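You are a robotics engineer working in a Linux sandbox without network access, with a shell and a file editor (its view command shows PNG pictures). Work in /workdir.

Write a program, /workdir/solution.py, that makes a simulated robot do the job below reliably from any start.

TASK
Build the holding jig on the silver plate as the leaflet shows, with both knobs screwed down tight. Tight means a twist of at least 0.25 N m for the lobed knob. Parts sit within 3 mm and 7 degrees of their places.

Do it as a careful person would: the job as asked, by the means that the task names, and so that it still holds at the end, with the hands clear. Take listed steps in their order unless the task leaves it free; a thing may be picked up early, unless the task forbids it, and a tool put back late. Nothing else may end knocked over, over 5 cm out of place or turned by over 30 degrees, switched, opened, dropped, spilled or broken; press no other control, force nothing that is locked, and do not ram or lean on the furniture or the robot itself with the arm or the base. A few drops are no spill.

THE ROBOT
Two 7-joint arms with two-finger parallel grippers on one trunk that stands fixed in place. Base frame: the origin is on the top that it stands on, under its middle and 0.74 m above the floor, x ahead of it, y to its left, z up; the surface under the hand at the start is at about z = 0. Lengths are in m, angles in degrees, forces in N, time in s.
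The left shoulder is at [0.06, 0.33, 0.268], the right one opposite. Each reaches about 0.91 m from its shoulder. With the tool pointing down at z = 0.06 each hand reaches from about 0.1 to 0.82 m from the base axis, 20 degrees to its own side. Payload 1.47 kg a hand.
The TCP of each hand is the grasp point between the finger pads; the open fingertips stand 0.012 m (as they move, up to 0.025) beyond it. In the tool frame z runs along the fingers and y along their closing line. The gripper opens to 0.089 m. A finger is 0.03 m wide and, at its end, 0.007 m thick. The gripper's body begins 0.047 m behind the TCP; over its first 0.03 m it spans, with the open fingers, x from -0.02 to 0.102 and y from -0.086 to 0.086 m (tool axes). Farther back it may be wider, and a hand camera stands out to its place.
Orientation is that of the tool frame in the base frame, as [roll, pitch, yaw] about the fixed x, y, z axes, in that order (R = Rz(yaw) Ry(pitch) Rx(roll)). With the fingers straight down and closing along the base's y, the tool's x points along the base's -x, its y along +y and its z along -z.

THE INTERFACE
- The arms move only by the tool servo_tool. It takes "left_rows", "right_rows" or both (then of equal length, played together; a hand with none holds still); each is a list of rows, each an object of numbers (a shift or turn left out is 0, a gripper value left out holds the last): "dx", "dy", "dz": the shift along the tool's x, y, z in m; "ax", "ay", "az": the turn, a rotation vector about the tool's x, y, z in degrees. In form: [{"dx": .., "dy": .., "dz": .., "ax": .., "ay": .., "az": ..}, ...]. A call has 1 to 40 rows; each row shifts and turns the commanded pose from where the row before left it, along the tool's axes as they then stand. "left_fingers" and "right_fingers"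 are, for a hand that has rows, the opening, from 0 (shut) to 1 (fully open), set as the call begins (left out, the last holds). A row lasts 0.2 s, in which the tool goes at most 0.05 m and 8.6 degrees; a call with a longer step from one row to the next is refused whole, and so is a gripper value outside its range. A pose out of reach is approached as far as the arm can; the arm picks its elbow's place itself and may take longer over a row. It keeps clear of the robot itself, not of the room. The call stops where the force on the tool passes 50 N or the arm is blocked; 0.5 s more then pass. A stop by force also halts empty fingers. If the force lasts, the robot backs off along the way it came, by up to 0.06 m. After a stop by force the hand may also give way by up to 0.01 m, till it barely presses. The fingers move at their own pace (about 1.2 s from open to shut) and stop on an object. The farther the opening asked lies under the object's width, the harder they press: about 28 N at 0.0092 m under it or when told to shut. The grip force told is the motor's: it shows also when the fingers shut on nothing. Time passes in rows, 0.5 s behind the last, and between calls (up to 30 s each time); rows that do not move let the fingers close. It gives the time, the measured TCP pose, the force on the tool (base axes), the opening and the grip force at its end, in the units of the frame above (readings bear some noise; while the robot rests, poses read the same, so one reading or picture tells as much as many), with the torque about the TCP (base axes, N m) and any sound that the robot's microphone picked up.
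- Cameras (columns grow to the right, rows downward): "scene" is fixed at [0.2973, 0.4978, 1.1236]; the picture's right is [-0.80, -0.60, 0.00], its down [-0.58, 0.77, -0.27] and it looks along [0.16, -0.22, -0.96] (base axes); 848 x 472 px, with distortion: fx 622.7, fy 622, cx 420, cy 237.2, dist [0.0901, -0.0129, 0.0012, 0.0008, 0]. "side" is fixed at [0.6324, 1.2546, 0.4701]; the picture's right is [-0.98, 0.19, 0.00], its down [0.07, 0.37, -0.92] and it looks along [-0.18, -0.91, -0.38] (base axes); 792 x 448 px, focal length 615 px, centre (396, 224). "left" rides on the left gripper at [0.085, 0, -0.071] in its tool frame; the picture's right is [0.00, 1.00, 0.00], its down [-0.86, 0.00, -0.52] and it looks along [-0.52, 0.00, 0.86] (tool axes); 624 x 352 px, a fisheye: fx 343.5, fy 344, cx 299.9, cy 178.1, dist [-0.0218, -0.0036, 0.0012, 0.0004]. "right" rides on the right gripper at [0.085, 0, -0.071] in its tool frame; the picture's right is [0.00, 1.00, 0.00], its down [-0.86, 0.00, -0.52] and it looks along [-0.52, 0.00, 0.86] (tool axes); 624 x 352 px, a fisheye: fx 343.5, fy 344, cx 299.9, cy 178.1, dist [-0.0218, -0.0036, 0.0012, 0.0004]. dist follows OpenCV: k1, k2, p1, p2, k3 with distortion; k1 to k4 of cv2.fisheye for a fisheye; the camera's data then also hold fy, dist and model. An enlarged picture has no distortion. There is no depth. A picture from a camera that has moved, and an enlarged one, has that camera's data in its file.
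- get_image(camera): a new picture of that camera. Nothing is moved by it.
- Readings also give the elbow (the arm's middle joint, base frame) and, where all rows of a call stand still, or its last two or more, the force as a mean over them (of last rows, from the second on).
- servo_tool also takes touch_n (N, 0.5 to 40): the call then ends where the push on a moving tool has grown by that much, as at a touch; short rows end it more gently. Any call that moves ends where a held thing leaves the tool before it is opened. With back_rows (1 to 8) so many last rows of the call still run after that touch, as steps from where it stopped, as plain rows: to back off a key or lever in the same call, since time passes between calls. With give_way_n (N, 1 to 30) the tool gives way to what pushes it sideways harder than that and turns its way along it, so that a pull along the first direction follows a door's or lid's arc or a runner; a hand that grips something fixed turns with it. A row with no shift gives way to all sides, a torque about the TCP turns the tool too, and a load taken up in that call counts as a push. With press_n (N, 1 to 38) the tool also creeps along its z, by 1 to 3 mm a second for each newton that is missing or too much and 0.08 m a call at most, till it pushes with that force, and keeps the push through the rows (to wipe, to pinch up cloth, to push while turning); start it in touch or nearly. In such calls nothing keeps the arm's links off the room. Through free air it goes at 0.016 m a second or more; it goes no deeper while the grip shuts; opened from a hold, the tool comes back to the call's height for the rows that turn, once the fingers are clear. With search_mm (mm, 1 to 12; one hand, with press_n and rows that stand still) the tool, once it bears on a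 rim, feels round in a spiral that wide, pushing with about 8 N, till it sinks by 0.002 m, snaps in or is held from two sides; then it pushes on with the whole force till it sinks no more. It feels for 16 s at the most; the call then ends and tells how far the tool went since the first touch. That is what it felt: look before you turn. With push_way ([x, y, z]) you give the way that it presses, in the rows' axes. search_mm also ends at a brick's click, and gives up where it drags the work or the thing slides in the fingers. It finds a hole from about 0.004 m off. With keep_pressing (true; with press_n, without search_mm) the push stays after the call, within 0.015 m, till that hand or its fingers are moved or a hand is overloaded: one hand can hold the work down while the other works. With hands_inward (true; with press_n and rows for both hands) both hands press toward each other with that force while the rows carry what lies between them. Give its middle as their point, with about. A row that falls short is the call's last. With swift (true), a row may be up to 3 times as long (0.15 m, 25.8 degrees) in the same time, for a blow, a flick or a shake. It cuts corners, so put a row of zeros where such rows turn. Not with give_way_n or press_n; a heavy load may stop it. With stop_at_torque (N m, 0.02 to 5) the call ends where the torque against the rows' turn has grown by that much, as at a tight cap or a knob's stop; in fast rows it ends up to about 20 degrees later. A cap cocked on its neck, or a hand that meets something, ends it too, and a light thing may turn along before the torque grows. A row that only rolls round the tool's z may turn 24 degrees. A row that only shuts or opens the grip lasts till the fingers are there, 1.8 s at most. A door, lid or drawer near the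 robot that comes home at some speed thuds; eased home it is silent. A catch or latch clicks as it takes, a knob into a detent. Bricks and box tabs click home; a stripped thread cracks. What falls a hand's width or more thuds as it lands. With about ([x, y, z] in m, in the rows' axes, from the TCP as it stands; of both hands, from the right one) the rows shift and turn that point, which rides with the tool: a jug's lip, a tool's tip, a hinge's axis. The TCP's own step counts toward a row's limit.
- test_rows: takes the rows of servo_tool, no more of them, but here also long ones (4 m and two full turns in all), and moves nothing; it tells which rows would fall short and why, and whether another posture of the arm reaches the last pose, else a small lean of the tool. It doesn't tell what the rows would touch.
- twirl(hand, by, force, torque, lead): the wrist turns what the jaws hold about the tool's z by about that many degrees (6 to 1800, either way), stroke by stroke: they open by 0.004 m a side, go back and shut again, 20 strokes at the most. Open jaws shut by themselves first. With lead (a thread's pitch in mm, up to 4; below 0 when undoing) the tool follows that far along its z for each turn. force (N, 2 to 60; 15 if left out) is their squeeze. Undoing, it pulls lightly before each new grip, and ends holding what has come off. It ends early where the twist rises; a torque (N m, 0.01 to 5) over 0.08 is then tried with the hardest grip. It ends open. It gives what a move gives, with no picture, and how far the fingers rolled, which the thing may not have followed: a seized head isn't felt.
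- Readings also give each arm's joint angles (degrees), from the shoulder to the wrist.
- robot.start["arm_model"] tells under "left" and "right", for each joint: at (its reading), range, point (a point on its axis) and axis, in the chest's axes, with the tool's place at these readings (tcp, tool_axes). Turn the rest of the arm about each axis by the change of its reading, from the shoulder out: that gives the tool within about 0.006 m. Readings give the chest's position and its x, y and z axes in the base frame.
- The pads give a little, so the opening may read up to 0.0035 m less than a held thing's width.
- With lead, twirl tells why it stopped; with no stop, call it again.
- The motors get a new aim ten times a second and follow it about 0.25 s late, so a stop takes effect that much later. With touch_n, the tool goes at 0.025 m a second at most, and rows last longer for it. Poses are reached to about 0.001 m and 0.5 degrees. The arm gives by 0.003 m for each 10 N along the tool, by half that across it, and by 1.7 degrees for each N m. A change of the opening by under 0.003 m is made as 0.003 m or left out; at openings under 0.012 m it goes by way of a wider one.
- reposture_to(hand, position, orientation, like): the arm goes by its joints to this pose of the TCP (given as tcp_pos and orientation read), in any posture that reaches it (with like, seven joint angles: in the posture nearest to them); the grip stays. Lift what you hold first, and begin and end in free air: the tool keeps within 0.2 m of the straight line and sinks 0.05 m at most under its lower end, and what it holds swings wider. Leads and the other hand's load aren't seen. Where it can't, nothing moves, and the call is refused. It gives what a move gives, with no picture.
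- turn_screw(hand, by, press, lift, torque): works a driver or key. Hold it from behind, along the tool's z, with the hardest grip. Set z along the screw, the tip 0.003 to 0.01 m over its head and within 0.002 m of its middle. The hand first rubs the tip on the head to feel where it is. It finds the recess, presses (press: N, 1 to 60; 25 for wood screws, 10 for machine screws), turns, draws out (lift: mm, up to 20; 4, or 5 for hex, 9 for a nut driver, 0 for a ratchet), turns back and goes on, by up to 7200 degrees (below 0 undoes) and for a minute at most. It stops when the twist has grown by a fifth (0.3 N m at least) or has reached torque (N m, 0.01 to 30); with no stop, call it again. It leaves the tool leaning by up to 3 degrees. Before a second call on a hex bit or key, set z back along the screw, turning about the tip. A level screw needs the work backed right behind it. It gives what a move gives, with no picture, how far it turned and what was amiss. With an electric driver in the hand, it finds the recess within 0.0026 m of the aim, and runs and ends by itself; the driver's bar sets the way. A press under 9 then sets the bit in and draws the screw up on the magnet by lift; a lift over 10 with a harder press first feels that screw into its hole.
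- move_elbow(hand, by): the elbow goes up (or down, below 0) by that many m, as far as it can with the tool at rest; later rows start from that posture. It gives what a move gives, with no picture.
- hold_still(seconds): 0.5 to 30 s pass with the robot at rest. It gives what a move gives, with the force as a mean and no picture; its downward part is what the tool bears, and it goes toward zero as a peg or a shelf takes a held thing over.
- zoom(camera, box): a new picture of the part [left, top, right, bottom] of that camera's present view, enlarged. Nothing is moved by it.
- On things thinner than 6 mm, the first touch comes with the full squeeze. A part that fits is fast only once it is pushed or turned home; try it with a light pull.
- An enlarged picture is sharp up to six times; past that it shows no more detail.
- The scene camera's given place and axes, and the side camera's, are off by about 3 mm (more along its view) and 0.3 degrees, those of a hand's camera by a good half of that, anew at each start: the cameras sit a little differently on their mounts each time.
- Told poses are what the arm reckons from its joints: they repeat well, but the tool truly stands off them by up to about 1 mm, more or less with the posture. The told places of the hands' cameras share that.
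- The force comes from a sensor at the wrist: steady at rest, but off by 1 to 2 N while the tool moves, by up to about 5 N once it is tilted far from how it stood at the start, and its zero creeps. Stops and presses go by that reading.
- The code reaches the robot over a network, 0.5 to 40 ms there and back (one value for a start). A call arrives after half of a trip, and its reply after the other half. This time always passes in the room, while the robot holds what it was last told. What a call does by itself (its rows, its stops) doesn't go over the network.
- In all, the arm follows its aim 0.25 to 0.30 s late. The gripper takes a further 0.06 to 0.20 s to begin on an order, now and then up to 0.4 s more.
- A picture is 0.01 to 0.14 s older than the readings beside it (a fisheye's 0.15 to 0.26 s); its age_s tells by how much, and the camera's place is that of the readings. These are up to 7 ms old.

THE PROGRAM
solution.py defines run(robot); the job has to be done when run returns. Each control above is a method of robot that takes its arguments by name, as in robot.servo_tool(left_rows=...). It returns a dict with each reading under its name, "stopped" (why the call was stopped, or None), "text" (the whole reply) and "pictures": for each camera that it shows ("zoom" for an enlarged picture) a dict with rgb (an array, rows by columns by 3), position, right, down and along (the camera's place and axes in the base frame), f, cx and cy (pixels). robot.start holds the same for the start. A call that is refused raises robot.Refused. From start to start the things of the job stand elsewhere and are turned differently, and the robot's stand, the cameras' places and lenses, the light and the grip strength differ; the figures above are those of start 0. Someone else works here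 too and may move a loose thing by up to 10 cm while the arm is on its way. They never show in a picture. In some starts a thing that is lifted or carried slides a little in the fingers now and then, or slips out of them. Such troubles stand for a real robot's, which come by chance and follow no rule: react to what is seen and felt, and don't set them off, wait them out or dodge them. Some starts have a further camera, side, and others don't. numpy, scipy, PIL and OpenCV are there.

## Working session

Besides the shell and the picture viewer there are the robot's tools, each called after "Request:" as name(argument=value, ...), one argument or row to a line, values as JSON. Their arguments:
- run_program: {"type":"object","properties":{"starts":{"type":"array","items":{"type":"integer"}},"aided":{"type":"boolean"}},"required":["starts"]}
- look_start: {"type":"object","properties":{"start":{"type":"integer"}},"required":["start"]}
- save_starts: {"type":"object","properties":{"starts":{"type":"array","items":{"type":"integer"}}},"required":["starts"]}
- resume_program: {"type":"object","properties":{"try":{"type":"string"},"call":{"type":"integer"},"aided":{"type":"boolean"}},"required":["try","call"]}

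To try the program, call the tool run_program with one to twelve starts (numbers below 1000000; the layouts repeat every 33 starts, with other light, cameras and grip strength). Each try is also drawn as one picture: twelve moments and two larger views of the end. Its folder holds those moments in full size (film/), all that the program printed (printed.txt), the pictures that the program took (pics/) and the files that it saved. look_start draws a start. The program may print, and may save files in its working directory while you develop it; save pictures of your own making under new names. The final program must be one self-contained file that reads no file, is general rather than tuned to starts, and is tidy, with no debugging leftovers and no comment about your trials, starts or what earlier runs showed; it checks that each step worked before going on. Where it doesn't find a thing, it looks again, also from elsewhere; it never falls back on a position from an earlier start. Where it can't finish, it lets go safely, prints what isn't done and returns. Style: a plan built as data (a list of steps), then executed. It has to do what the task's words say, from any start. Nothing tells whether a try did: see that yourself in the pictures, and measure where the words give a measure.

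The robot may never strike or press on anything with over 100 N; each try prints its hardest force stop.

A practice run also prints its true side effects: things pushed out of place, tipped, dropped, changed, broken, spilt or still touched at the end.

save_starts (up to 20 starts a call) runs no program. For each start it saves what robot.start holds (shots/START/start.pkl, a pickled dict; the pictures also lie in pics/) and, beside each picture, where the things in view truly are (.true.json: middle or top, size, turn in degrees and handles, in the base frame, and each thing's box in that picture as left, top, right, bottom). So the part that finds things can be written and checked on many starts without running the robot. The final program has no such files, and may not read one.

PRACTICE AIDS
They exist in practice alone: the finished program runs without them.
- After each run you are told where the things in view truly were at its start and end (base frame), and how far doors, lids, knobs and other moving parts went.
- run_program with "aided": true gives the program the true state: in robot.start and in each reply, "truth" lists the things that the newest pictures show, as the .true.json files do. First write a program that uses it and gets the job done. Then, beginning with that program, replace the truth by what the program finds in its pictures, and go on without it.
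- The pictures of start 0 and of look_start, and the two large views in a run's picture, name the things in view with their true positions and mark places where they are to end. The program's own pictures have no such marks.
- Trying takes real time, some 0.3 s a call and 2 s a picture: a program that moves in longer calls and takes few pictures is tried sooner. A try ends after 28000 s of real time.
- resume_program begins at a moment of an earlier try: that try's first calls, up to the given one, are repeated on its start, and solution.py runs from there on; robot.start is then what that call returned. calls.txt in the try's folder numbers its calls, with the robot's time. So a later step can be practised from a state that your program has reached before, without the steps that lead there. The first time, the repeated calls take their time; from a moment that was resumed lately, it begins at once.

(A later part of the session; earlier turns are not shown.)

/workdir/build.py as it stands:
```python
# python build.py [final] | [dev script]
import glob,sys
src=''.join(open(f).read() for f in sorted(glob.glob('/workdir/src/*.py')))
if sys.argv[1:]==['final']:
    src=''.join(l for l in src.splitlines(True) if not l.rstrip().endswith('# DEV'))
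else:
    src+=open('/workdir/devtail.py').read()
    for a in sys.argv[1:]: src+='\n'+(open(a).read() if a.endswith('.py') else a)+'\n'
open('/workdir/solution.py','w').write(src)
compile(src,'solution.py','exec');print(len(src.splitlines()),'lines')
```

```bash
cd /workdir && cat src/e_planning.py src/f_arm.py
```

```text
# ---------------------------------------------------------------------------------------------
# What the left arm can reach without touching anything
# ---------------------------------------------------------------------------------------------

SHOULDER = np.array([0.06, 0.33, 0.268])
UPPER_ARM = np.array([52.5, 0, 293])
FOREARM = np.array([-77.5, 0, 342.5])
WRIST = np.array([-76, 0, 246.8])
TOOL_DOWN = turn("y", 180)
MAX_LEAN = 62

# For the seven joints and the span from shoulder to wrist: limit, easy range, limit.
POSTURE_LIMITS = np.array([
    (-170, -150, 150, 170), (-100, -80, 90, 105), (-2, -1, 1, 2), (0, 10, 160, 173),
    (-115, -55, 55, 115), (14, 35, 135, 160), (-152, -100, 100, 152), (0, 0.1, 0.59, 0.641)])


def tool_pose(joints):
    q = joints
    return (shift(*SHOULDER) @ turn("z", -q[0]) @ turn("y", q[1]) @ turn("z", -q[2]) @ at(*UPPER_ARM)
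            @ turn("y", q[3]) @ at(*FOREARM) @ turn("z", -q[4]) @ turn("y", q[5]) @ at(*WRIST)
            @ turn("z", 180 - q[6]))


def postures(poses):
    """Joint angles for many tool poses with the elbow straight up, and where the wrist then is."""
    def dot(a, b):
        return np.sum(a * b, axis=1)

    upper, fore = np.linalg.norm(UPPER_ARM) * MM, np.linalg.norm(FOREARM) * MM
    along = poses[:, :3, 2]
    flange = poses[:, :3, 3] - WRIST[2] * MM * along - SHOULDER
    outward = flange * (1, 1, 0)
    outward = unit(outward - along * dot(outward, along)[:, None])
    for _ in range(10):
        wrist = flange + WRIST[0] * MM * outward
        span = np.linalg.norm(wrist, axis=1)
        bearing = np.arctan2(wrist[:, 1], wrist[:, 0])
        rise = np.arctan2(np.hypot(wrist[:, 0], wrist[:, 1]), wrist[:, 2])
        near, far = (np.arccos(np.clip((a * a + span ** 2 - b * b) / (2 * a * span), -1, 1))
                     for a, b in ((upper, fore), (fore, upper)))
        lift = rise - near - np.arctan2(UPPER_ARM[0], UPPER_ARM[2])
        slope = rise + far - np.arctan2(FOREARM[0], FOREARM[2])
        forearm = np.c_[np.sin(slope) * np.cos(bearing), np.sin(slope) * np.sin(bearing), np.cos(slope)]
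        hinge = unit(np.cross(forearm, along))
        outward = unit(outward - np.cross(hinge, along))
    across = np.c_[-np.sin(bearing), np.cos(bearing), 0 * bearing]
    twist = np.arctan2(dot(np.cross(across, hinge), forearm), dot(across, hinge))
    roll = np.arctan2(dot(np.cross(poses[:, :3, 1], hinge), along), -dot(hinge, poses[:, :3, 1]))
    bend = np.arccos(np.clip(dot(forearm, along), -1, 1))
    return np.degrees(np.c_[-bearing, lift, 0 * lift, slope - lift, -twist, bend, -roll]), SHOULDER + wrist


def strain(joints, wrists):
    """How near postures come to the arm's limits; infinite beyond them."""
    values = np.c_[joints, np.linalg.norm(wrists - SHOULDER, axis=1)]
    lowest, low, high, highest = POSTURE_LIMITS.T
    excess = np.maximum(np.maximum((values - high) / (highest - high), (values - low) / (lowest - low)), 0)
    return np.where(excess.max(1) < 1, 3 * np.sum(excess ** 2, axis=1), np.inf)


def shifted(poses, offsets):
    poses = poses.copy()
    poses[..., :3, 3] += offsets
    return poses


def carry_all(poses, points):
    poses = poses.astype(np.float32)
    return (poses[:, :3, :3] @ points.T.astype(np.float32) + poses[:, :3, 3:]).transpose(0, 2, 1)


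FINE, COARSE = Grid(1 * MM), Grid(4 * MM)


@lru_cache(maxsize=200)
def footprint(solid, pose_entries):
    """The cells of the fine grid around a solid, and the height of its top over each."""
    pose = np.reshape(pose_entries, (4, 4))
    cells = FINE.cells(carry(pose, solid.corners))
    low, high = np.clip([cells.min(0), cells.max(0) + 1], 0, FINE.shape[::-1]).astype(int)
    x, y = (FINE.origin[i] + (np.arange(low[i], high[i]) + 0.5) * FINE.cell for i in (0, 1))
    top, bottom = np.full((len(y), len(x)), 1.0), np.full((len(y), len(x)), -1.0)
    for a, b, c, d in solid.planes @ inverse(pose):
        height = -(a * x + b * y[:, None] + d) / (c if abs(c) > 1e-6 else 1e-6)
        if c > -1e-6:
            top = np.minimum(top, height)
        else:
            bottom = np.maximum(bottom, height)
    return np.s_[low[1]:high[1], low[0]:high[0]], np.where(top > bottom, top, 0).astype(np.float32)


class Terrain:
    """The height of whatever stands highest over each place of the bench."""

    def __init__(self, things, base=0.0, shunned=()):
        self.shunned = shunned
        self.heights = np.full(FINE.shape, base, np.float32)
        self.widened = {}
        for thing in things:
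            for solid in thing.model.solids:
                cells, top = footprint(solid, tuple(thing.pose.flat))
                self.heights[cells] = np.maximum(self.heights[cells], top)

    def floor(self, points, radius):
        """The greatest height within a radius (millimetres) of each point."""
        grid = FINE if radius < 6 else COARSE
        if radius not in self.widened:
            heights = self.heights
            if grid is COARSE:
                heights = cv2.dilate(heights, np.ones((4, 4)))[2::4, 2::4]
            self.widened[radius] = cv2.dilate(heights, disc(radius * MM / grid.cell)).ravel()
        return self.widened[radius][grid.index(points)]

    def headroom(self, poses, points, radius):
        """For each pose, the least height of the points above the terrain."""
        room = np.empty(len(poses))
        for i in range(0, len(poses), 300):
            places = carry_all(poses[i:i + 300], points)
            room[i:i + 300] = (places[..., 2] - self.floor(places, radius)).min(1)
        return room

    def effort(self, poses):
        """The strain of tool poses; infinite also where the wrist would touch something."""
        joints, wrists = postures(poses)
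        costs = np.where(wrists[:, 2] - self.floor(wrists, 70) > 0.075, strain(joints, wrists), np.inf)
        for pose in self.shunned:
            distances = np.linalg.norm(poses[:, :3, 3] - pose[:3, 3], axis=1)
            turns = np.linalg.norm(poses[:, :3, :3] - pose[:3, :3], axis=(1, 2))
            costs += 4 * np.exp(-(distances / 0.08) ** 2 - (turns / 0.7) ** 2)
        return costs


HOVER = 60 * MM
FINGER_PLAY = 5


@dataclass
class Grasps:
    """Ways to hold a part: tool poses in its frame, with finger openings (millimetres) and costs."""
    poses: np.ndarray
    widths: np.ndarray
    openings: np.ndarray
    costs: np.ndarray

    def __getitem__(self, index):
        return Grasps(*(column[index] for column in vars(self).values()))


@cache
def grasps_of(part):
    found = []
    skin = np.vstack([solid.skin(1.5 * MM) for solid in part.model.solids])
    for (solid, grip), pitch in product(part.grips, range(0, 360, 10)):
        frame = grip @ TOOL_DOWN @ turn("y", pitch)
        sides = carry(inverse(frame), part.model.solids[solid].corners)[:, 1]
        frame = frame @ shift(y=(sides.max() + sides.min()) / 2)
        width = np.ptp(sides) / MM
        points = carry(inverse(frame), skin) / MM
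        weight = carry(inverse(frame), part.centre_of_mass) / MM
        outside = np.abs(points[:, 1]) - width / 2
        face, proud = points[np.abs(outside) < 0.4][:, ::2], points[outside > 0.8][:, ::2]
        opening = width + 2 * max(outside.max(), 0) + 2 * FINGER_PLAY
        for aside in (0, -7, 7, -14, 14):
            x = weight[0] + aside
            strip = face[np.abs(face[:, 0] - x) < 12]
            for bite in (3.5, 5, 7, 9, 11.5, 15, 19, 24, 30) if len(strip) > 0.2 * len(face) else ():
                tip = strip[:, 1].min() + bite
                held = strip[strip[:, 1] < tip]
                if (tip > strip[:, 1].max() + 7 or points[:, 2].min() < tip - 58
                        or np.any((np.abs(proud[:, 0] - x) < 18) & (proud[:, 1] < tip + 2.5))):
                    break
                lever = np.linalg.norm(held.mean(0) - weight[::2])
                cost = (30 / bite + lever / 15 + abs(held[:, 0].mean() - x) / 8 + abs(aside) / 20
                        + 1.5 * (1 - len(held) / len(face)))
                found.append((frame @ at(x, 0, tip - fingertip(width)), round(width), round(opening), cost))
    return Grasps(*map(np.array, zip(*found)))


def way_out(tools, axis):
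    """The direction nearest to an axis in which open fingers can leave what lies between them."""
    closing = tools[..., :3, 1]
    return unit(axis - closing * (closing @ axis)[..., None])


def rate_grasps(grasps, poses, terrain, axis=UP, rise=HOVER, wanted=True):
    """The cost of each grasp (columns) when its part has each of the poses (rows)."""
    tools = np.array(poses)[:, None] @ grasps.poses
    lean = np.degrees(np.arccos(np.clip(-tools[..., 2, 2], -1, 1)))
    usable = wanted & (lean < MAX_LEAN) & (np.abs(tools[..., :3, 1] @ axis) < 0.5)
    costs = np.full(usable.shape, np.inf)
    for width, opening in set(zip(grasps.widths, grasps.openings)):
        chosen = usable & (grasps.widths == width) & (grasps.openings == opening)
        tool, points = tools[chosen], hand_points(int(width), int(opening))
        way = way_out(tool, axis)
        cost = (lean[chosen] / 32) ** 2 + 8 * np.abs(tool[:, :3, 1] @ axis) ** 2
        cost += np.maximum(terrain.effort(tool), terrain.effort(shifted(tool, rise * way)))
        checks = [(points[::8], 0, 2, np.inf), (points, 0, 2, np.inf), (points, 0, 4, 1.5),
                  (points[::2], 0, 8, 0.6), (points[::2], 0.02, 4, 2.0), (points[::2], 0.045, 8, 2.0)]
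        for sample_points, height, radius, price in checks:
            left = np.flatnonzero(np.isfinite(cost))
            room = terrain.headroom(shifted(tool[left], height * way[left]), sample_points, radius)
            cost[left[room < 2 * MM]] += price
        costs[chosen] = cost
    return costs


LEANS = np.arange(-45, 61, 5)
LEANING = np.array([turn("y", lean) @ TOOL_DOWN for lean in LEANS])


def layings(part, grasps):
    """What comes of setting a part on an open bench, for each grasp (rows) and lean (columns).

    Gives the rest into which it settles, by how many degrees it topples, and how far it falls.
    """
    ups = (grasps.poses[:, :3, :3] @ LEANING[:, 2, :3].T).transpose(0, 2, 1)
    rests, settled = part.topple(ups)
    topples = np.degrees(np.arccos(np.clip(np.sum(ups * settled, axis=-1), -1, 1)))
    room = np.einsum("gli,gi->gl", ups, grasps.poses[:, :3, 3] - part.centre_of_mass)
    room -= np.column_stack([(ups[:, i] @ part.hull.T).min(1) for i in range(len(LEANS))])
    for width, opening in set(zip(grasps.widths, grasps.openings)):
        lowest = (hand_points(int(width), int(opening)) @ LEANING[:, 2, :3].T).min(0)
        room[(grasps.widths == width) & (grasps.openings == opening)] += lowest
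    return rests, topples, np.maximum(2.5 * MM - room, 0)


def laying_cost(topples, falls):
    return 7 + topples / 4 + falls / (1.5 * MM)


def regrasping(part, seat_costs):
    """The least cost of getting a part to its seat, by way of the bench as often as need be.

    Gives that cost once it is held with each grasp, and for taking it from each rest with each.
    """
    grasps = grasps_of(part)
    rests, topples, falls = layings(part, grasps)
    leaning = (LEANS / 32) ** 2
    picks = np.where((topples < 6) & (falls == 0), leaning + grasps.costs[:, None], 100)
    picks = np.array([np.where(rests == rest, picks, 100).min(1) for rest in range(len(part.rests))])
    onward = np.minimum(seat_costs, np.full(len(rests), 100))
    for _ in range(4):
        later = (picks + onward).min(1)[rests]
        onward = np.minimum(onward, (laying_cost(topples, falls) + leaning + later).min(1))
    return onward, picks + onward


def plan_laying(part, grasp, prospects, spot, terrain):
    """The best pose in which to let go of a part at a free spot, and what all will then cost."""
    rests, topples, falls = (table[0] for table in layings(part, grasp))
    costs, options = laying_cost(topples, falls), []
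    for i in np.argsort(costs + (LEANS / 32) ** 2 + prospects.min(1)[rests])[:8]:
        pose = laid(part.model, (LEANING[i] @ inverse(grasp.poses[0]))[:3, :3])
        places = shift(*spot) @ np.array(ROUND[::2])
        goals = places @ shift(z=falls[i]) @ pose
        best = np.argsort(prospects[rests[i]])[:30]
        lying = (places @ part.settled(pose))[:, None] @ np.array(part.twins)
        later = rate_grasps(grasps_of(part)[best], lying.reshape(-1, 4, 4), terrain)
        later = (later + prospects[rests[i], best]).reshape(len(goals), -1).min(1)
        totals = rate_grasps(grasp, goals, terrain)[:, 0] + costs[i] + np.minimum(later, 150)
        options.append((totals.min(), goals[totals.argmin()]))
    return min(options, key=lambda option: option[0])


def route(start, roll, goal, terrain, points):
    """The shortest of several paths between two tool poses that clear the terrain.

    Each moves the joints evenly, draws the arm in on the way, and is no higher than need be.
    """
    first, last = postures(np.array([start, goal]))[0]
    first[6] += 360 * round((roll - first[6]) / 360)
    count = int(np.abs((last - first) * (1.4, 1.4, 1, 1.4, 1, 1, 0.6)).max() / 1.5) + 2
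    plain = np.array([start, *map(tool_pose, np.linspace(first, last, count + 2)[1:-1]), goal])
    inward = unit((SHOULDER - plain[:, :3, 3]) * (1, 1, 0))
    inward *= np.minimum(2.5 * np.sin(np.linspace(0, np.pi, len(plain))), 1)[:, None]
    options = []
    for tuck in (0, 0.04, 0.1, 0.18, 0.26, -0.05):
        path = shifted(plain, tuck * inward)
        for _ in range(2):
            wide, close = (np.maximum(0.018 - terrain.headroom(path, points, r), 0) for r in (20, 4))
            heights = maximum_filter1d(path[:, 2, 3] + np.where(wide < 0.25, wide, close), 3)
            path[:, 2, 3] = np.minimum(np.maximum.accumulate(heights),
                                       np.maximum.accumulate(heights[::-1])[::-1])
            wrists = postures(path)[1] - SHOULDER
            excess = np.maximum(np.linalg.norm(wrists, axis=1) - POSTURE_LIMITS[7, 3], 0)
            path = shifted(path, -1.1 * excess[:, None] * unit(wrists * (1, 1, 0)))
        if path[:, 2, 3].max() < 0.5:
            places = np.vstack([start[:3, 3], path[:, :3, 3], goal[:3, 3]])
            cost = np.linalg.norm(np.diff(places, axis=0) * (1, 1, 2), axis=1).sum()
            cost += np.minimum(strain(*postures(path)), 10).mean() / 10 + 2 * np.mean(wide > 0.25)
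            if terrain.headroom(path, points, 2).min() > 0:
                options.append((cost, path))
    if not options:
        raise Setback("there is no free way for the arm")
    return [*min(options, key=lambda option: option[0])[1], goal]


@cache
def shut_fingertips():
    """Tool poses whose shut fingers just touch the origin from above, and how far each leans."""
    leans = (0, 15, -15, 30, -30, 45, -45)
    tools = np.array([heading @ turn("y", lean) @ TOOL_DOWN @ at(z=-fingertip(0))
                      for heading, lean in product(ROUND, leans)])
    lowest = carry_all(tools, hand_points(0))[..., 2].min(1)
    return shifted(tools, -lowest[:, None] * UP), np.abs(np.tile(leans, len(ROUND)))


def plan_drag(thing, terrain, overview):
    """How shut fingertips can draw a part into the open: from behind it, or else by its top.

    Gives the tool's first and last pose, and whether it bears on the top.
    """
    middle = carry(thing.pose, thing.part.centre_of_mass)
    skin, alone = carry(thing.pose, thing.model.skin), Terrain([thing])
    floor, top = skin[:, 2].min(), alone.floor(middle[None], 5)[0]
    (tips, leans), points = shut_fingertips(), hand_points(0)[::2]
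    options, stages = [], np.linspace(0, 1, 6)
    for heading, length in product(ROUND, (0.04, 0.07)):
        way = heading[:3, 0]
        end = (middle + length * way)[None]
        cost = 20 * length + 20 * ~overview.on_bench(end, 0.04)[0]
        cost += 40 * max(abs(np.linalg.norm((end[0] - SHOULDER)[:2]) - 0.48) - 0.15, 0)
        for stage in stages:
            cost += 40 * np.mean(terrain.floor(skin + stage * length * way, 0) > skin[:, 2] + 2 * MM)
        for radius in (20, 30, 45, 60, 80):
            cost += 2 * (terrain.floor(end, radius)[0] > floor + 3 * MM)
        rear = ((middle - skin) @ way).max()
        for behind in (0, rear + 0.02, rear + 0.04):
            height = floor + 3 * MM if behind else top
            starts = shifted(tips, np.r_[(middle - behind * way)[:2], height])
            pull = (length + max(behind - rear - 0.01, 0)) * way
            costs = terrain.effort(starts) + terrain.effort(shifted(starts, pull)) + leans / 15
            checks = [(alone if behind else terrain, 0)] + [(terrain, stage) for stage in stages]
            for obstacles, stage in checks:
                left = np.flatnonzero(np.isfinite(costs))
                room = obstacles.headroom(shifted(starts[left], stage * pull), points, 3)
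                costs[left[room < 2 * MM]] = np.inf
            start = starts[costs.argmin()]
            options.append((cost + costs.min() + (30 * behind or 6), start, shifted(start, pull), not behind))
    cost, *drag = cheapest(options)
    if np.isinf(cost):
        raise Setback(f"the {thing.part.name} lies out of reach")
    return drag


def viewpoints(target, distance, slants):
    """Tool poses whose camera looks at a point, from all sides, at these angles to the vertical."""
    eye = np.array([shift(*target) @ heading @ turn("y", -slant) @ TOOL_DOWN @ turn("z", 90)
                    @ shift(z=-distance) for heading in ROUND for slant in slants])
    return eye @ inverse(HAND_CAMERA)


# ---------------------------------------------------------------------------------------------
# Driving an arm and its camera
# ---------------------------------------------------------------------------------------------

STILL = {}


def rows_along(path, stride, ease_out):
    """Rows that lead through a list of tool poses, with a pause at each sharp corner."""
    steps = np.diff([pose[:3, 3] for pose in path], axis=0)
    lengths = np.linalg.norm(steps, axis=1)
    angles = np.array([apart(a, b)[1] for a, b in zip(path, path[1:])])
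    marks = np.r_[0, np.cumsum(np.maximum(lengths / stride, angles / 8) + 1e-6)]
    corners = [i for i in range(1, len(steps)) if min(lengths[i - 1:i + 1]) > 2 * MM
               and angle_between(steps[i - 1], steps[i]) > 60]
    rows = []
    for first, last in zip([0] + corners, corners + [len(steps)]):
        tail = np.array([0.75, 0.25, 0.05]) if last == len(steps) and ease_out else np.zeros(1)
        stops = marks[last] - tail * min(1, marks[last] - marks[first])
        stops = np.r_[np.linspace(marks[first], stops[0], int(stops[0] - marks[first]) + 2), stops[1:]]
        places = np.interp(np.union1d(stops, marks[last]), marks, range(len(path)))
        index = np.minimum(places.astype(int), len(steps) - 1)
        poses = [blend(path[i], path[i + 1], place - i) for i, place in zip(index, places)]
        for a, b in zip(poses, poses[1:]):
            change = np.r_[(inverse(a) @ b)[:3, 3], np.degrees(rotation_between(a, b))]
            rows.append(dict(zip(("dx", "dy", "dz", "ax", "ay", "az"), change.tolist())))
        rows.append(STILL)
    return rows


class Hand:
    """One arm with its gripper and camera."""

    def __init__(self, robot, side):
        self.robot, self.side = robot, side
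        self.reading = robot.start
        self.lens = None
        self.mount_error = np.eye(4)

    def read(self, name):
        return np.array(self.reading[f"{self.side}_{name}"])

    @property
    def pose(self):
        rotation = Rotation.from_euler("xyz", self.read("orientation"), degrees=True)
        return shift(*self.read("tcp_pos")) @ spin(rotation.as_rotvec())

    @property
    def joints(self):
        return self.read("joint angles")

    @property
    def gap(self):
        return float(self.read("finger_gap")) / MM

    def call(self, control, **arguments):
        """Uses one of the robot's controls; returns why it was stopped, if it was."""
        try:
            self.reading = getattr(self.robot, control)(**arguments)
        except self.robot.Refused as refusal:
            raise Setback(f"the robot refused: {refusal}") from refusal
        return self.reading["stopped"]

    def servo(self, rows, opening=None, **options):
        if opening is not None:
            options[f"{self.side}_fingers"] = float(np.clip(opening / FULL_OPENING, 0, 1))
        for first in range(0, len(rows), 40):
            stopped = self.call("servo_tool", **{f"{self.side}_rows": rows[first:first + 40]}, **options)
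            if stopped:
                return stopped
        return None

    def follow(self, path, opening=None, stride=45 * MM):
        """Moves through free air along a list of poses."""
        stopped = self.servo(rows_along([self.pose, *path], stride, True), opening)
        if stopped:
            raise Setback(f"the move was {stopped}")
        distance, angle = apart(self.pose, path[-1])
        note("follow", distance, angle) if distance > 1.5 or angle > 0.7 else None  # DEV
        if distance > 9 or angle > 4:
            raise Setback("the arm fell short of its goal")

    def raise_elbow(self):
        """Brings the elbow back up if it has swung to one side."""
        wrist, elbow = postures(self.pose[None])[1][0] - SHOULDER, self.read("elbow") - SHOULDER
        if abs(elbow @ unit(np.cross(wrist, UP))) > 0.07:
            self.call("move_elbow", hand=self.side, by=0.2)

    def untwist(self):
        """Takes the arm back to its plain posture; the tool has to be well in the open."""
        if abs(self.joints[2]) > 30:
            self.call("reposture_to", hand=self.side, position=self.read("tcp_pos").tolist(),
                      orientation=self.read("orientation").tolist(),
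                      like=postures(self.pose[None])[0][0].tolist())

    def feel(self, path, force, stride=5 * MM):
        """Moves slowly along a list of poses, but stops at a touch; tells whether there was one."""
        return bool(self.servo(rows_along([self.pose, *path], stride, False), touch_n=force))

    def press(self, direction, force, rows=(STILL, STILL), **options):
        """Pushes with a steady force in a direction of the base frame, and then eases off."""
        way = (self.pose[:3, :3].T @ direction).tolist()
        self.servo(list(rows), press_n=force, push_way=way, **options)
        self.feel([shifted(self.pose, 2 * MM * direction)], 1, stride=MM)  # a stop ends all strain

    def set_fingers(self, opening):
        self.servo([STILL] * 2, opening)

    def view(self, picture):
        tool = self.pose
        pose = tool @ self.mount_error @ inverse(tool) @ Camera(picture).pose
        return View(picture, pose, [Thing(fingers(round(self.gap)), tool)])

    def look(self, points=None):
        """A view from the hand's camera: all of it, or enlarged about some points."""
        if points is None or self.lens is None:
            self.lens = self.robot.get_image(camera=self.side)["pictures"][self.side]
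            if points is None:
                return self.view(self.lens)
        camera = Camera(self.lens, self.pose @ self.mount_error @ HAND_CAMERA)
        pixels = np.clip(camera.project(points), 0, camera.size)
        side = np.clip(np.ptp(pixels, axis=0).max(), camera.size[0] / 6, camera.size[1] - 1)
        corner = np.clip((pixels.min(0) + pixels.max(0) - side) / 2, 0, camera.size - side)
        box = [int(value) for value in (*corner, *(corner.astype(int) + int(side)))]
        return self.view(self.robot.zoom(camera=self.side, box=box)["pictures"]["zoom"])

    def outline(self):
        """A generous model of the whole arm as it stands."""
        tool = self.pose
        shoulder = SHOULDER * (1, 1 if self.side == "left" else -1, 1)
        joints = [shoulder, self.read("elbow"), carry(tool, WRIST * (0, 0, -MM)), tool[:3, 3]]
        limbs = []
        for a, b in zip(joints, joints[1:]):
            pose = shift(*a) @ spin(rotation_onto(UP, b - a))
            limbs.append(rod(105, -60, np.linalg.norm(b - a) / MM + 60, "pale", pose=pose))
        return Thing(Model(limbs, spacing=1), np.eye(4))
```

```bash
cd /workdir && cat src/g_bench.py; cat devtail.py dv.py sm.py
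```

```text
# ---------------------------------------------------------------------------------------------
# Finding out what lies where
# ---------------------------------------------------------------------------------------------

PARKED = shift(*SHOULDER[:2]) @ turn("z", 100) @ shift(0.52, 0, 0.35) @ HALF_TURN @ TOOL_DOWN
RIGHT_PARKED = shift(0.22, -0.35, 0.36) @ TOOL_DOWN
BALL = np.vstack([np.eye(3), -np.eye(3)])
AROUND = BALL[[0, 1, 3, 4]]
WIDE = (3, 2, 1.5, 1, 0.7, 0.5)  # how many millimetres away a fit looks for edges, round by round
SURE = 0.72  # the agreement at which a guess needs no further proof


def offsets_within(radius, spacing, axes=np.eye(3)[:2]):
    """A grid of offsets in a plane; sizes are in millimetres."""
    steps = np.arange(-round(radius / spacing), round(radius / spacing) + 1) * spacing
    grid = np.array([pair for pair in product(steps, steps) if np.hypot(*pair) <= radius])
    return grid * MM @ axes


def refine(thing, views, screens, ties, reaches=(2.5, 1.5, 1.0, 0.7, 0.5), lookalikes=True):
    """Fits a part to the views; returns how well they bear it out, and the part as fitted."""
    pose = fit([thing], views, ties, screens, reaches) @ thing.pose
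    options = [thing.part.at(pose @ motion) for motion in (np.eye(4), *thing.part.lookalikes * lookalikes)]
    return max(((agreement(option, views, screens), option) for option in options),
               key=lambda option: option[0])


def pin_down(thing, view, screens=()):
    """Finds the plate or a tray in a view when its place is only roughly known."""
    poses = [shift(*offset) @ thing.pose @ turn("z", angle)
             for offset in offsets_within(21, 7) for angle in (-2, 0, 2)]
    guesses = search(thing.model, [view], poses, offsets_within(4.5, 1.5), screens, 1.5 * MM,
                     keep=5, every=2)
    options = []
    for _, pose in guesses:
        pose = fit([Thing(thing.model, pose)], [view], freedom((4, 4, 3), (0.2, 0.2, 2)), screens,
                   (5, 3, 2, 1.5, 1, 0.7, 0.5)) @ pose
        options.append((agreement(Thing(thing.model, pose), [view], screens), pose))
    return best_of(options)


@cache
def attitudes(part, at_rest):
    """A part's poses over the origin: its rests at all headings, or else every orientation."""
    if at_rest:
        rests = [laid(part.model, spin(rotation_onto(ups[0], UP))[:3, :3]) for ups in part.rests]
        poses = [heading @ rest for rest in rests for heading in ROUND]
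    else:
        poses = [laid(part.model, axes) for axes in Rotation.random(6000, 0).as_matrix()]
    kept, twins = [], np.array(part.twins)[:, :3, :3]
    seen = np.zeros((0, 9))
    for pose in poses:
        if np.all(seen @ pose[:3, :3].ravel() < 1 + 2 * np.cos(np.radians(10 if at_rest else 18))):
            kept.append(pose)
            seen = np.vstack([seen, (pose[:3, :3] @ twins).reshape(-1, 9)])
    return np.array(kept)


def recognise(part, views, poses, radius, screens, ties):
    """The best guesses at how a part lies, within a radius of some poses over one place."""
    centre = carry(poses[0], part.model.centre)
    offsets = offsets_within(radius, 2.5)
    for other in screens:
        distances = np.linalg.norm(centre + offsets - other.centre, axis=1)
        if other.part and distances.max() > 0.02:
            offsets = offsets[distances > min(0.02, other.model.radius)]
    guesses = []
    for _, pose in search(part.model, views, poses, offsets, grain=2.5 * MM, keep=30, every=4):
        near = [turn("z", angle, carry(pose, part.model.centre)) @ pose for angle in (0, -5, 5)]
        guesses += search(part.model, views, near, offsets_within(6, 1), screens, 1.2 * MM, every=2)
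    guesses.sort(key=lambda guess: -guess[0])
    fitted = [refine(part.at(pose), views, screens, ties, (4, 3, 2, 1.5, 1))[1] for _, pose in guesses[:5]]
    return [refine(thing, views, screens, freedom((2, 2, 1), (2, 2, 4))) for thing in fitted]


def is_plausible(thing, neighbours):
    """Whether a thing keeps out of the bench and out of other things."""
    points = carry(thing.pose, thing.model.skin)
    core = thing.centre + 0.7 * (points - thing.centre)
    return points[:, 2].min() > -2.5 * MM and all(other.holds(core, 0).mean() < 0.25 for other in neighbours)


class Bench:
    """What is known of the things on the bench, and the looking that finds it out."""

    def __init__(self, robot, needed):
        self.robot = robot
        self.hand = Hand(robot, "left")
        self.needed = list(needed)
        self.fixtures = [Thing(ROBOT, np.eye(4))]
        self.plate = self.overview = None
        self.trays, self.leaflets = [], []
        self.stock = []      # parts that lie ready
        self.built = []      # (part, seat) pairs
        self.strangers = []  # what lies about and has not been recognised
        self.shunned = []    # tool poses at which something went wrong
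        self.placed = None   # a part that was let go at its seat and has not been checked
        self.lost = None     # a part that went missing, as it last was

    @property
    def jig(self):
        return [self.plate] + [part.at(self.plate.pose @ seat) for part, seat in self.built]

    @property
    def missing(self):
        known = [thing.part for thing in self.stock] + [part for part, _ in self.built]
        return [part for part in PARTS if known.count(part) < self.needed.count(part)]

    def stock_of(self, part):
        return [thing for thing in self.stock if thing.part is part]

    def things_near(self, point, radius=0.1):
        return [thing for thing in self.jig + self.trays + self.stock
                if np.linalg.norm(thing.centre - point) < radius + thing.model.radius]

    def terrain(self, without=None):
        things = self.fixtures + [Thing(LEAFLET_AND_WALL, leaflet.pose) for leaflet in self.leaflets]
        if self.plate is None:
            return Terrain(things, base=0.125)
        things += [*self.jig, *self.trays, *self.stock, *self.strangers, self.placed]
        return Terrain([thing for thing in things if thing not in (None, without)], shunned=self.shunned)

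    def travel(self, goal, opening=None, load=np.zeros((0, 3))):
        """Takes the tool, with the points of its load, over everything to a pose."""
        hand, terrain = self.hand, self.terrain()
        openings = np.linspace(hand.gap, hand.gap if opening is None else opening, 3)
        points = np.vstack([hand_points(*set(map(round, openings)))[::3], load])
        for target in (goal, PARKED, goal):
            try:
                path = route(hand.pose, hand.joints[6], target, terrain, points)
                if np.ptp(openings) > 3 and terrain.headroom(hand.pose[None], points, 4)[0] < 0:
                    hand.follow(path[:1])
                hand.follow(path, opening, stride=(32 if len(load) else 45) * MM)
            except Setback:
                self.shunned.append(goal)
                raise
            if target is PARKED:
                hand.untwist()
            if target is goal and abs(hand.joints[2]) < 70:
                break
        hand.raise_elbow()

    def free_spot(self, terrain):
        """A clear place on the bench, in easy reach and near the plate."""
        places = Grid(16 * MM).points().reshape(-1, 3)
        costs = 3 * np.abs(np.linalg.norm((places - SHOULDER)[:, :2], axis=1) - 0.5)
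        costs += np.linalg.norm(places - self.plate.centre, axis=1)
        for radius, price in ((45, np.inf), (70, 1.0), (100, 0.2)):
            costs[(terrain.floor(places, radius) > 0) | ~self.overview.on_bench(places, radius * MM)] += price
        return places[costs.argmin()]

    def stow_right_arm(self):
        right = Hand(self.robot, "right")
        right.follow([shift(*right.pose[:2, 3], RIGHT_PARKED[2, 3]) @ TOOL_DOWN, RIGHT_PARKED])
        self.fixtures.append(right.outline())

    def park(self):
        self.travel(PARKED, FULL_OPENING)

    def face(self, target, distances, slants, others=()):
        """Goes where the camera sees a place well, and from another side than other views."""
        tools = np.vstack([viewpoints(target, distance, slants) for distance in distances])
        eyes = (tools @ HAND_CAMERA)[:, :3, 3]
        sights = unit(eyes - target)
        for _ in range(4):
            terrain = self.terrain()
            costs = terrain.effort(tools) + 8 * np.linalg.norm(eyes - target, axis=1) + 3 * sights[:, 2]
            costs += np.abs(postures(tools)[0] - self.hand.joints).max(1) / 100
            costs[terrain.headroom(tools, hand_points(89)[::3], 20) < 0.02] = np.inf
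            for thing, corner in product(self.things_near(target), 12 * MM * AROUND):
                costs += thing.hides(np.tile(target + corner, (len(eyes), 1)), eyes)
            for other in others:
                costs += 5 * (sights[:, :2] @ unit((other.eye - target)[:2])) ** 2
            if np.isinf(costs.min()):
                break
            with suppress(Setback):
                return self.travel(tools[costs.argmin()], FULL_OPENING)
        raise Setback("the camera cannot be brought to see the place")

    def view_of(self, target, radius, distances, slants, others=()):
        self.face(target, distances, slants, others)
        return self.hand.look(target + radius * BALL)

    def scene(self):
        """What the scene camera shows with the arm out of its way."""
        self.park()
        picture = self.robot.get_image(camera="scene")["pictures"]["scene"]
        return Overview(View(picture, screens=[self.hand.outline(), *self.fixtures]))

    def overviews(self):
        """Wide views of the bench: first from the scene camera, then from the hand."""
        yield self.scene()
        for bearing in (0, 40, -40):
            with suppress(Setback):
                self.travel(shift(*SHOULDER[:2]) @ turn("z", bearing) @ shift(0.42, 0, 0.4)
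                            @ HALF_TURN @ turn("y", 25) @ TOOL_DOWN)
                view = self.hand.look()
                view.screens += self.fixtures
                yield Overview(view)

    def survey(self):
        """Looks over the bench until the plate and all the parts that are needed are found."""
        for overview in self.overviews():
            self.overview = self.overview or overview
            with suppress(Setback):
                self.find_furniture(overview)
                self.comb(lambda: self.sites(overview))
            if not self.missing:
                break
        self.overview.contents += [thing.part.at(thing.pose) for thing in self.stock]
        if self.plate is None:
            raise Setback("the silver plate was not found")

    def find_lost(self, hint):
        """Looks for a part that went missing, first where the scene has changed near it."""
        if self.lost:
            place = np.r_[self.lost.centre[:2], min(self.lost.centre[2], 0.02)]
            self.strangers.append(Thing(UNKNOWN, shift(*place)))
            overview = self.scene()
            self.comb(lambda: [*sorted(self.sites(overview, earlier=self.overview),
                                       key=lambda site: np.linalg.norm(site - place)), place],
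                      [self.lost, hint])
            self.lost = None
        if self.missing:
            self.survey()

    def find_furniture(self, overview):
        """Finds whichever of the leaflet, the plate and the two trays are not yet known."""
        self.leaflets = self.leaflets or overview.locate(LEAFLET, 1)
        self.plate = self.plate or self.calibrate(overview.locate(PLATE, 1))
        trays = [tray for tray in (overview.locate(TRAY, 2, PARTS) if len(self.trays) < 2 else ())
                 if all(apart(tray.pose, known.pose)[0] > 150 for known in self.trays)]
        self.trays += trays
        nested = [part.at(tray.pose @ part.nest) for tray in trays for part in PARTS]
        self.strangers = nested + [Thing(UNKNOWN, shift(*site)) for site in self.sites(overview, nested)]
        for tray in trays:
            with suppress(Setback):
                self.check_nests(tray)

    def sites(self, overview, more=(), earlier=None):
        """The places where an overview shows something unknown, the likeliest first."""
        known = self.jig[1:] + self.stock + self.leaflets + list(more)
        surfaces = [self.plate] + self.trays
        return sorted(overview.clutter(surfaces, known, earlier),
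                      key=lambda site: min(np.linalg.norm(site - thing.centre) for thing in surfaces))

    def comb(self, list_sites, hints=()):
        """Examines one site after another until no part is missing."""
        empty = []
        while True:
            sites = list_sites()
            note("sites", *[site / MM for site in sites])  # DEV
            self.strangers = [Thing(UNKNOWN, shift(*site)) for site in sites]
            sites = [site for site in sites if all(np.linalg.norm(site - other) > 0.02 for other in empty)]
            if not (self.missing and sites and len(empty) < 6):
                break
            count = len(self.stock)
            with suppress(Setback):
                self.examine(sites[0], hints)
            if len(self.stock) == count:
                empty.append(sites[0])
        self.strangers = [thing for thing in self.strangers if not self.things_near(thing.centre, 0.06)]

    def calibrate(self, guesses):
        """Finds the plate and how the camera sits, from views with the wrist rolled round."""
        if not guesses:
            raise Setback("the silver plate is not in view")
        hand, pose = self.hand, guesses[0].pose
        place = pose[:3, 3]
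        bearing = np.degrees(np.arctan2(*(place - SHOULDER)[1::-1]))
        marks, sightings = PLATE.points[::40], []
        for roll in (-130, -45, 45, 130):
            self.travel(shift(*place[:2], 0.17) @ turn("z", bearing + 180 + roll) @ TOOL_DOWN, FULL_OPENING)
            view, tool = hand.look(carry(pose, PLATE.corners)), hand.pose
            score, pose = pin_down(Thing(PLATE, pose), view)
            note("calibrate", roll, score)  # DEV
            if score > 0.5:
                pixels = view.project(carry(pose, marks))
                sightings.append((view, tool, pixels, view.shows(pixels)))
            pose = flattened(pose)
        if len(sightings) < 3:
            raise Setback("the plate is not where it seemed to be")

        def misfit(values):
            error = nudge(np.eye(4), HAND_CAMERA[:3, 3], values[:6])
            points = carry(nudge(pose, place, values[6:]), marks)
            misses = [(view.project(carry(tool @ inverse(error) @ inverse(tool), points)) - pixels)[shown]
                      * 5 / shown.sum() ** 0.5 for view, tool, pixels, shown in sightings]
            return np.r_[np.vstack(misses).ravel(), values / leeway]

        leeway = np.r_[[2 * MM] * 3, [0.004] * 3, 0.01, 0.01, 0.2 * MM, 0.001, 0.001, 0.05]
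        values = least_squares(misfit, np.zeros(12), x_scale=leeway, loss="soft_l1").x
        hand.mount_error = nudge(np.eye(4), HAND_CAMERA[:3, 3], values[:6])
        note("mount", values[:3] / MM, np.degrees(values[3:6]), "rest", np.std(misfit(values)), Thing(PLATE, pose))  # DEV
        return Thing(PLATE, flattened(nudge(pose, place, values[6:])))

    def jig_seen_in(self, view, place, screens):
        """The jig's things as a view shows them near a place; notes it if the plate has shifted."""
        model = assembly([(PLATE, np.eye(4))] + [(part.model, seat) for part, seat in self.built])
        for attempt in range(4):
            jig = Thing(model, self.plate.pose)
            motion = fit([jig], [view], freedom((1.5, 1.5, 0.5), (0.1, 0.1, 0.4)), screens, WIDE)
            score = agreement(Thing(model, motion @ jig.pose), [view], screens)
            rival, pose = pin_down(jig, view, screens) if score < 0.6 and not attempt else (0, None)
            note("sight", (carry(motion, place) - place) / MM, score, rival)  # DEV
            if rival > max(score + 0.1, 0.45):
                self.plate.pose = flattened(pose)
            elif np.linalg.norm(carry(motion, place) - place) > 1.8 * MM:
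                self.plate.pose = flattened(motion @ jig.pose)
            else:
                return [Thing(thing.model, motion @ thing.pose) for thing in self.jig]
        return self.jig

    def check_nests(self, tray):
        """Finds a tray exactly, and adds the parts in its nests to the stock."""
        view = self.view_of(tray.centre + 0.02 * UP, 0.17, (0.32, 0.38), (15, 30))
        tray.pose = flattened(pin_down(tray, view)[1])
        nested = [part.at(tray.pose @ part.nest) for part in PARTS]
        for thing in nested:
            screens = [tray] + [other for other in nested if other is not thing and other.part.entry > 15]
            score, thing = refine(thing, [view], screens, level(1, 1), (2, 1.5, 1))
            note("nest", thing, score)  # DEV
            if score > 0.4 and thing.part in self.missing:
                self.stock.append(thing)

    def examine(self, site, hints):
        """Looks at a place from two or three sides; a missing part there is added to the stock."""
        target = site + 0.018 * UP
        views = [self.view_of(target, 0.07, (0.21, 0.25, 0.3), (25, 38, 50))]
        hints = [*hints, *(part.at(tray.pose @ part.nest) for tray in self.trays for part in PARTS)]
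        for enough in (SURE, 0.55):
            views.append(self.view_of(target, 0.07, (0.21, 0.25, 0.3), (25, 38, 50), views))
            score, thing = self.identify(target, views, hints)
            if score > enough:
                self.stock.append(thing)
            if not 0.35 < score <= enough:
                return
            target, hints = thing.centre, [thing, *hints]

    def identify(self, place, views, hints):
        """The missing part that best explains views of a place, and how well it does."""
        screens = self.things_near(place)
        neighbours = screens + [Thing(LEAFLET_AND_WALL, leaflet.pose) for leaflet in self.leaflets]
        heights = Terrain(self.jig + self.trays).floor(place + offsets_within(30, 6), 0)
        floors, counts = np.unique(heights.round(3), return_counts=True)
        floors = floors[counts >= min(10, counts.max())]

        def poses_over(part, at_rest, floors):
            return np.vstack([shifted(attitudes(part, at_rest), (*place[:2], floor)) for floor in floors])

        trials = [[(hint.part, [hint.pose @ heading for heading in ROUND], 10, level(3, 8)) for hint in hints
                   if hint.part in self.missing and np.linalg.norm((hint.centre - place)[:2]) < 0.045],
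                  [(part, poses_over(part, True, floors), 45, level(3, 8)) for part in self.missing],
                  [(part, poses_over(part, False, floors[:2]), 45, freedom((3, 3, 3), (10, 10, 10)))
                   for part in self.missing]]
        best = (0, None)
        for trial in trials:
            for part, poses, radius, ties in trial:
                guesses = recognise(part, views, poses, radius, screens, ties)
                best = max([best] + [guess for guess in guesses if is_plausible(guess[1], neighbours)],
                           key=lambda guess: guess[0])
            note("identify", len(views), best[1], best[0])  # DEV
            if best[0] > SURE:
                break
        return best

# ---- dev instrumentation ----
import pickle as _pickle, time as _time
_LOG=[];_ST={'robot':None,'t':0,'views':[],'quiet':False}
def _fmt(x):
    if isinstance(x,Thing):
        p=x.pose;return '%s[%s y%.1f t%.1f]'%(x.part.name if x.part else 'thing',' '.join('%.1f'%v for v in x.centre/MM),np.degrees(np.arctan2(p[1,0],p[0,0])),angle_between(p[:3,2],UP))
    if isinstance(x,(float,np.floating)): return '%.2f'%x
    if isinstance(x,np.ndarray): return '('+' '.join('%.2f'%v for v in x.ravel())+')'
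    if isinstance(x,tuple): return '('+' '.join(map(_fmt,x))+')'
    return str(x)
def note(*a):
    line='%.0f #%d '%(_ST['t'],len(_ST['views'])-1)+' '.join(map(_fmt,a))
    if _ST['robot'] is None:
        if not _ST['quiet']: print(line)
    else:
        with open('log.txt','a') as f: f.write(line+'\n')
def _pack(th): return (th.part.name if th.part else {PLATE:'plate',TRAY:'tray',LEAFLET:'leaflet'}.get(th.model,'unknown'),th.pose)
def _unpack(x):
    n,p=x
    for q in PARTS:
        if q.name==n: return q.at(p)
    return Thing({'plate':PLATE,'tray':TRAY,'leaflet':LEAFLET,'unknown':UNKNOWN}[n],p)
_call=Hand.call
def _call2(self,control,**a):
    t=_ST['t'];r=_call(self,control,**a);_ST['t']=self.reading['t']
    if _ST['robot'] is not None:
        with open('moves.txt','a') as f:
            o={k:(len(v) if k.endswith('rows') else np.round(v,2).tolist() if not isinstance(v,str) else v) for k,v in a.items()}
            f.write('%.1f %s %s -> %s F%s M%s gap%.1f q%s %s\n'%(_ST['t'],control,o,self.read('tcp_pos').tolist(),self.read('force').tolist(),self.read('moment').tolist(),self.gap,self.read('joint angles').round().astype(int).tolist(),' | '.join(l for l in self.reading['text'].split('\n') if l and not l.startswith(('t:','left_','right_','chest ')))[:500]))
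    return r
Hand.call=_call2
_view=Hand.view
def _view2(self,picture):
    v=_view(self,picture);b=_ST.get('bench')
    rec=dict(picture={k:x for k,x in picture.items()},pose=v.pose,tool=self.pose,gap=self.gap,t=_ST['t'],things=[_pack(x) for x in (b.jig+b.trays+b.stock if b and b.plate else [])],truth=_ST.get('truth'))
    _ST['views'].append(1)
    if _ST['robot'] is not None:
        rec['picture']['rgb']=cv2.imencode('.png',picture['rgb'])[1]
        with open('views.pkl','ab') as f: _pickle.dump(rec,f)
    return v
Hand.view=_view2
class _Spy:
    def __init__(s,r): s._r=r;s.start=r.start;s.Refused=r.Refused
    def __getattr__(s,n):
        def f(**a):
            r=getattr(s._r,n)(**a);_ST['truth']=r.get('truth');return r
        return f
_binit=Bench.__init__
def _binit2(self,robot,*a):
    _ST['robot']=robot;_ST['bench']=self;_binit(self,_Spy(robot),*a)
Bench.__init__=_binit2
def load_views(path):
    out=[]
    with open(path+'/views.pkl','rb') as f:
        while True:
            try: r=_pickle.load(f)
            except EOFError: break
            r['picture']['rgb']=cv2.imdecode(r['picture']['rgb'],1)
            v=View(r['picture'],r['pose'],[Thing(fingers(round(r['gap'])),r['tool'])]);v.tool=r['tool'];v.things=[_unpack(x) for x in r['things']];v.t=r['t'];v.truth=r['truth'];v.gap=r['gap']
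            out.append(v)
    return out

_fit_part=Fitter.fit_part
def _fit_part2(self,step):
    b=self.bench;n=PLAN.index(step)
    note('=== STEP',n,step.side,step.part.name)
    if _ST['robot'] is not None:
        with open('state%d.pkl'%n,'wb') as f: _pickle.dump(dict(t=_ST['t'],n=n,plate=b.plate.pose,trays=[_pack(x) for x in b.trays],leaflets=[_pack(x) for x in b.leaflets],stock=[_pack(x) for x in b.stock],strangers=[_pack(x) for x in b.strangers],mount=b.hand.mount_error,mask=cv2.imencode('.png',b.overview.bench)[1].tobytes()),f)
    if n>=_ST.get('stop',99): raise Setback('dev stop')
    if n in _ST.get('skip',()): return
    return _fit_part(self,step)
Fitter.fit_part=_fit_part2
def _resume(robot,blob):
    import base64
    s=_pickle.loads(base64.b64decode(blob))
    def stow(b):
        b.fixtures.append(Hand(robot,'right').outline())
    def survey(b):
        Bench.survey=old
        b.plate=Thing(PLATE,s['plate'])
        for k in ('trays','leaflets','stock','strangers'): setattr(b,k,[_unpack(x) for x in s[k]])
        b.hand.mount_error=s['mount'];b.built=[(st.part,st.seat) for st in PLAN[:s['n']]]
        b.overview=Overview.__new__(Overview);b.overview.grid=Grid(4*MM);b.overview.bench=cv2.imdecode(np.frombuffer(s['mask'],np.uint8),0)
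    old=Bench.survey;Bench.survey=survey;Bench.stow_right_arm=stow
    fp=Fitter.fit_part
    Fitter.fit_part=lambda self,step: fp(self,step) if PLAN.index(step)>=s['n'] else None
    _run(robot)
_run=run
# dev prelude: loads the dev build and helpers
import subprocess,glob,json,time,sys,pickle
subprocess.run([sys.executable,'/workdir/build.py'],stdout=subprocess.DEVNULL) if 0 else None
_src=''.join(open(f).read() for f in sorted(glob.glob('/workdir/src/*.py')))+open('/workdir/devtail.py').read()
open('/workdir/all.py','w').write(_src);exec(compile(_src,'/workdir/all.py','exec'))
np.set_printoptions(suppress=True,linewidth=170,precision=2)
exec('def yaw'+open('/workdir/dimfit.py').read().split('def yaw')[1])
def picture(path):
    d=json.load(open(path+'.json'));d['rgb']=cv2.imread(path+'.png')[...,::-1].copy();return d
def scene_of(run,k=1): return picture(sorted(glob.glob(run+'/pics/*_scene.png'))[k][:-4])
def state(run,n):
    s=pickle.load(open(f'runs/{run}/state{n}.pkl','rb'))
    b=Bench.__new__(Bench);b.needed=PARTS*2;b.plate=Thing(PLATE,s['plate']);b.shunned=[];b.hand=None;b.placed=b.lost=None
    for k in ('trays','leaflets','stock','strangers'): setattr(b,k,[_unpack(x) for x in s[k]])
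    b.built=[(st.part,st.seat) for st in PLAN[:n]];b.fixtures=[Thing(ROBOT,np.eye(4))]
    b.overview=Overview.__new__(Overview);b.overview.grid=Grid(4*MM);b.overview.bench=cv2.imdecode(np.frombuffer(s['mask'],np.uint8),0)
    return b
def records(path):
    with open(path+'/views.pkl','rb') as f:
        while True:
            try: yield pickle.load(f)
            except EOFError: return
def as_view(r):
    p=dict(r['picture']);p['rgb']=cv2.imdecode(p['rgb'],1)
    v=View(p,r['pose'],[Thing(fingers(round(r['gap'])),r['tool'])]);v.tool=r['tool'];v.things=[_unpack(x) for x in r['things']];v.t=r['t'];v.truth=r['truth'];v.gap=r['gap']
    return v
class Views:
    def __init__(s,run): s.r=list(records(run if run.startswith('runs') else 'runs/'+run))
    def __getitem__(s,i): return as_view(s.r[i])
    def __len__(s): return len(s.r)
# summary of a batch: setbacks and notable lines
import sys,glob,re
for d in sorted(glob.glob(f'runs/{sys.argv[1]}_start*'),key=lambda s:int(s.split('start')[1])):
    if len(sys.argv)>2 and d.split('start')[1] not in sys.argv[2:]: continue
    print('---',d);step=-1;prev=None
    try: L=open(d+'/log.txt').read().splitlines()
    except OSError: continue
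    for l in L:
        if '=== STEP' in l: step=l.split()[4];continue
        w=l.split(' ',2)
        if 'SETBACK' in l or (step!=-1 and ('identify' in l)) or ' drag' in l or ('twirl' in l and 'None' not in l) or ('measure' in l and float(l.split()[3])<0.6) or ('track' in l and float(l.split(']')[1].split()[0])<0.62) or ' laid' in l:
            t=w[2][:130]
            if t!=prev: print(step,w[0],w[1],t)
            prev=t
```

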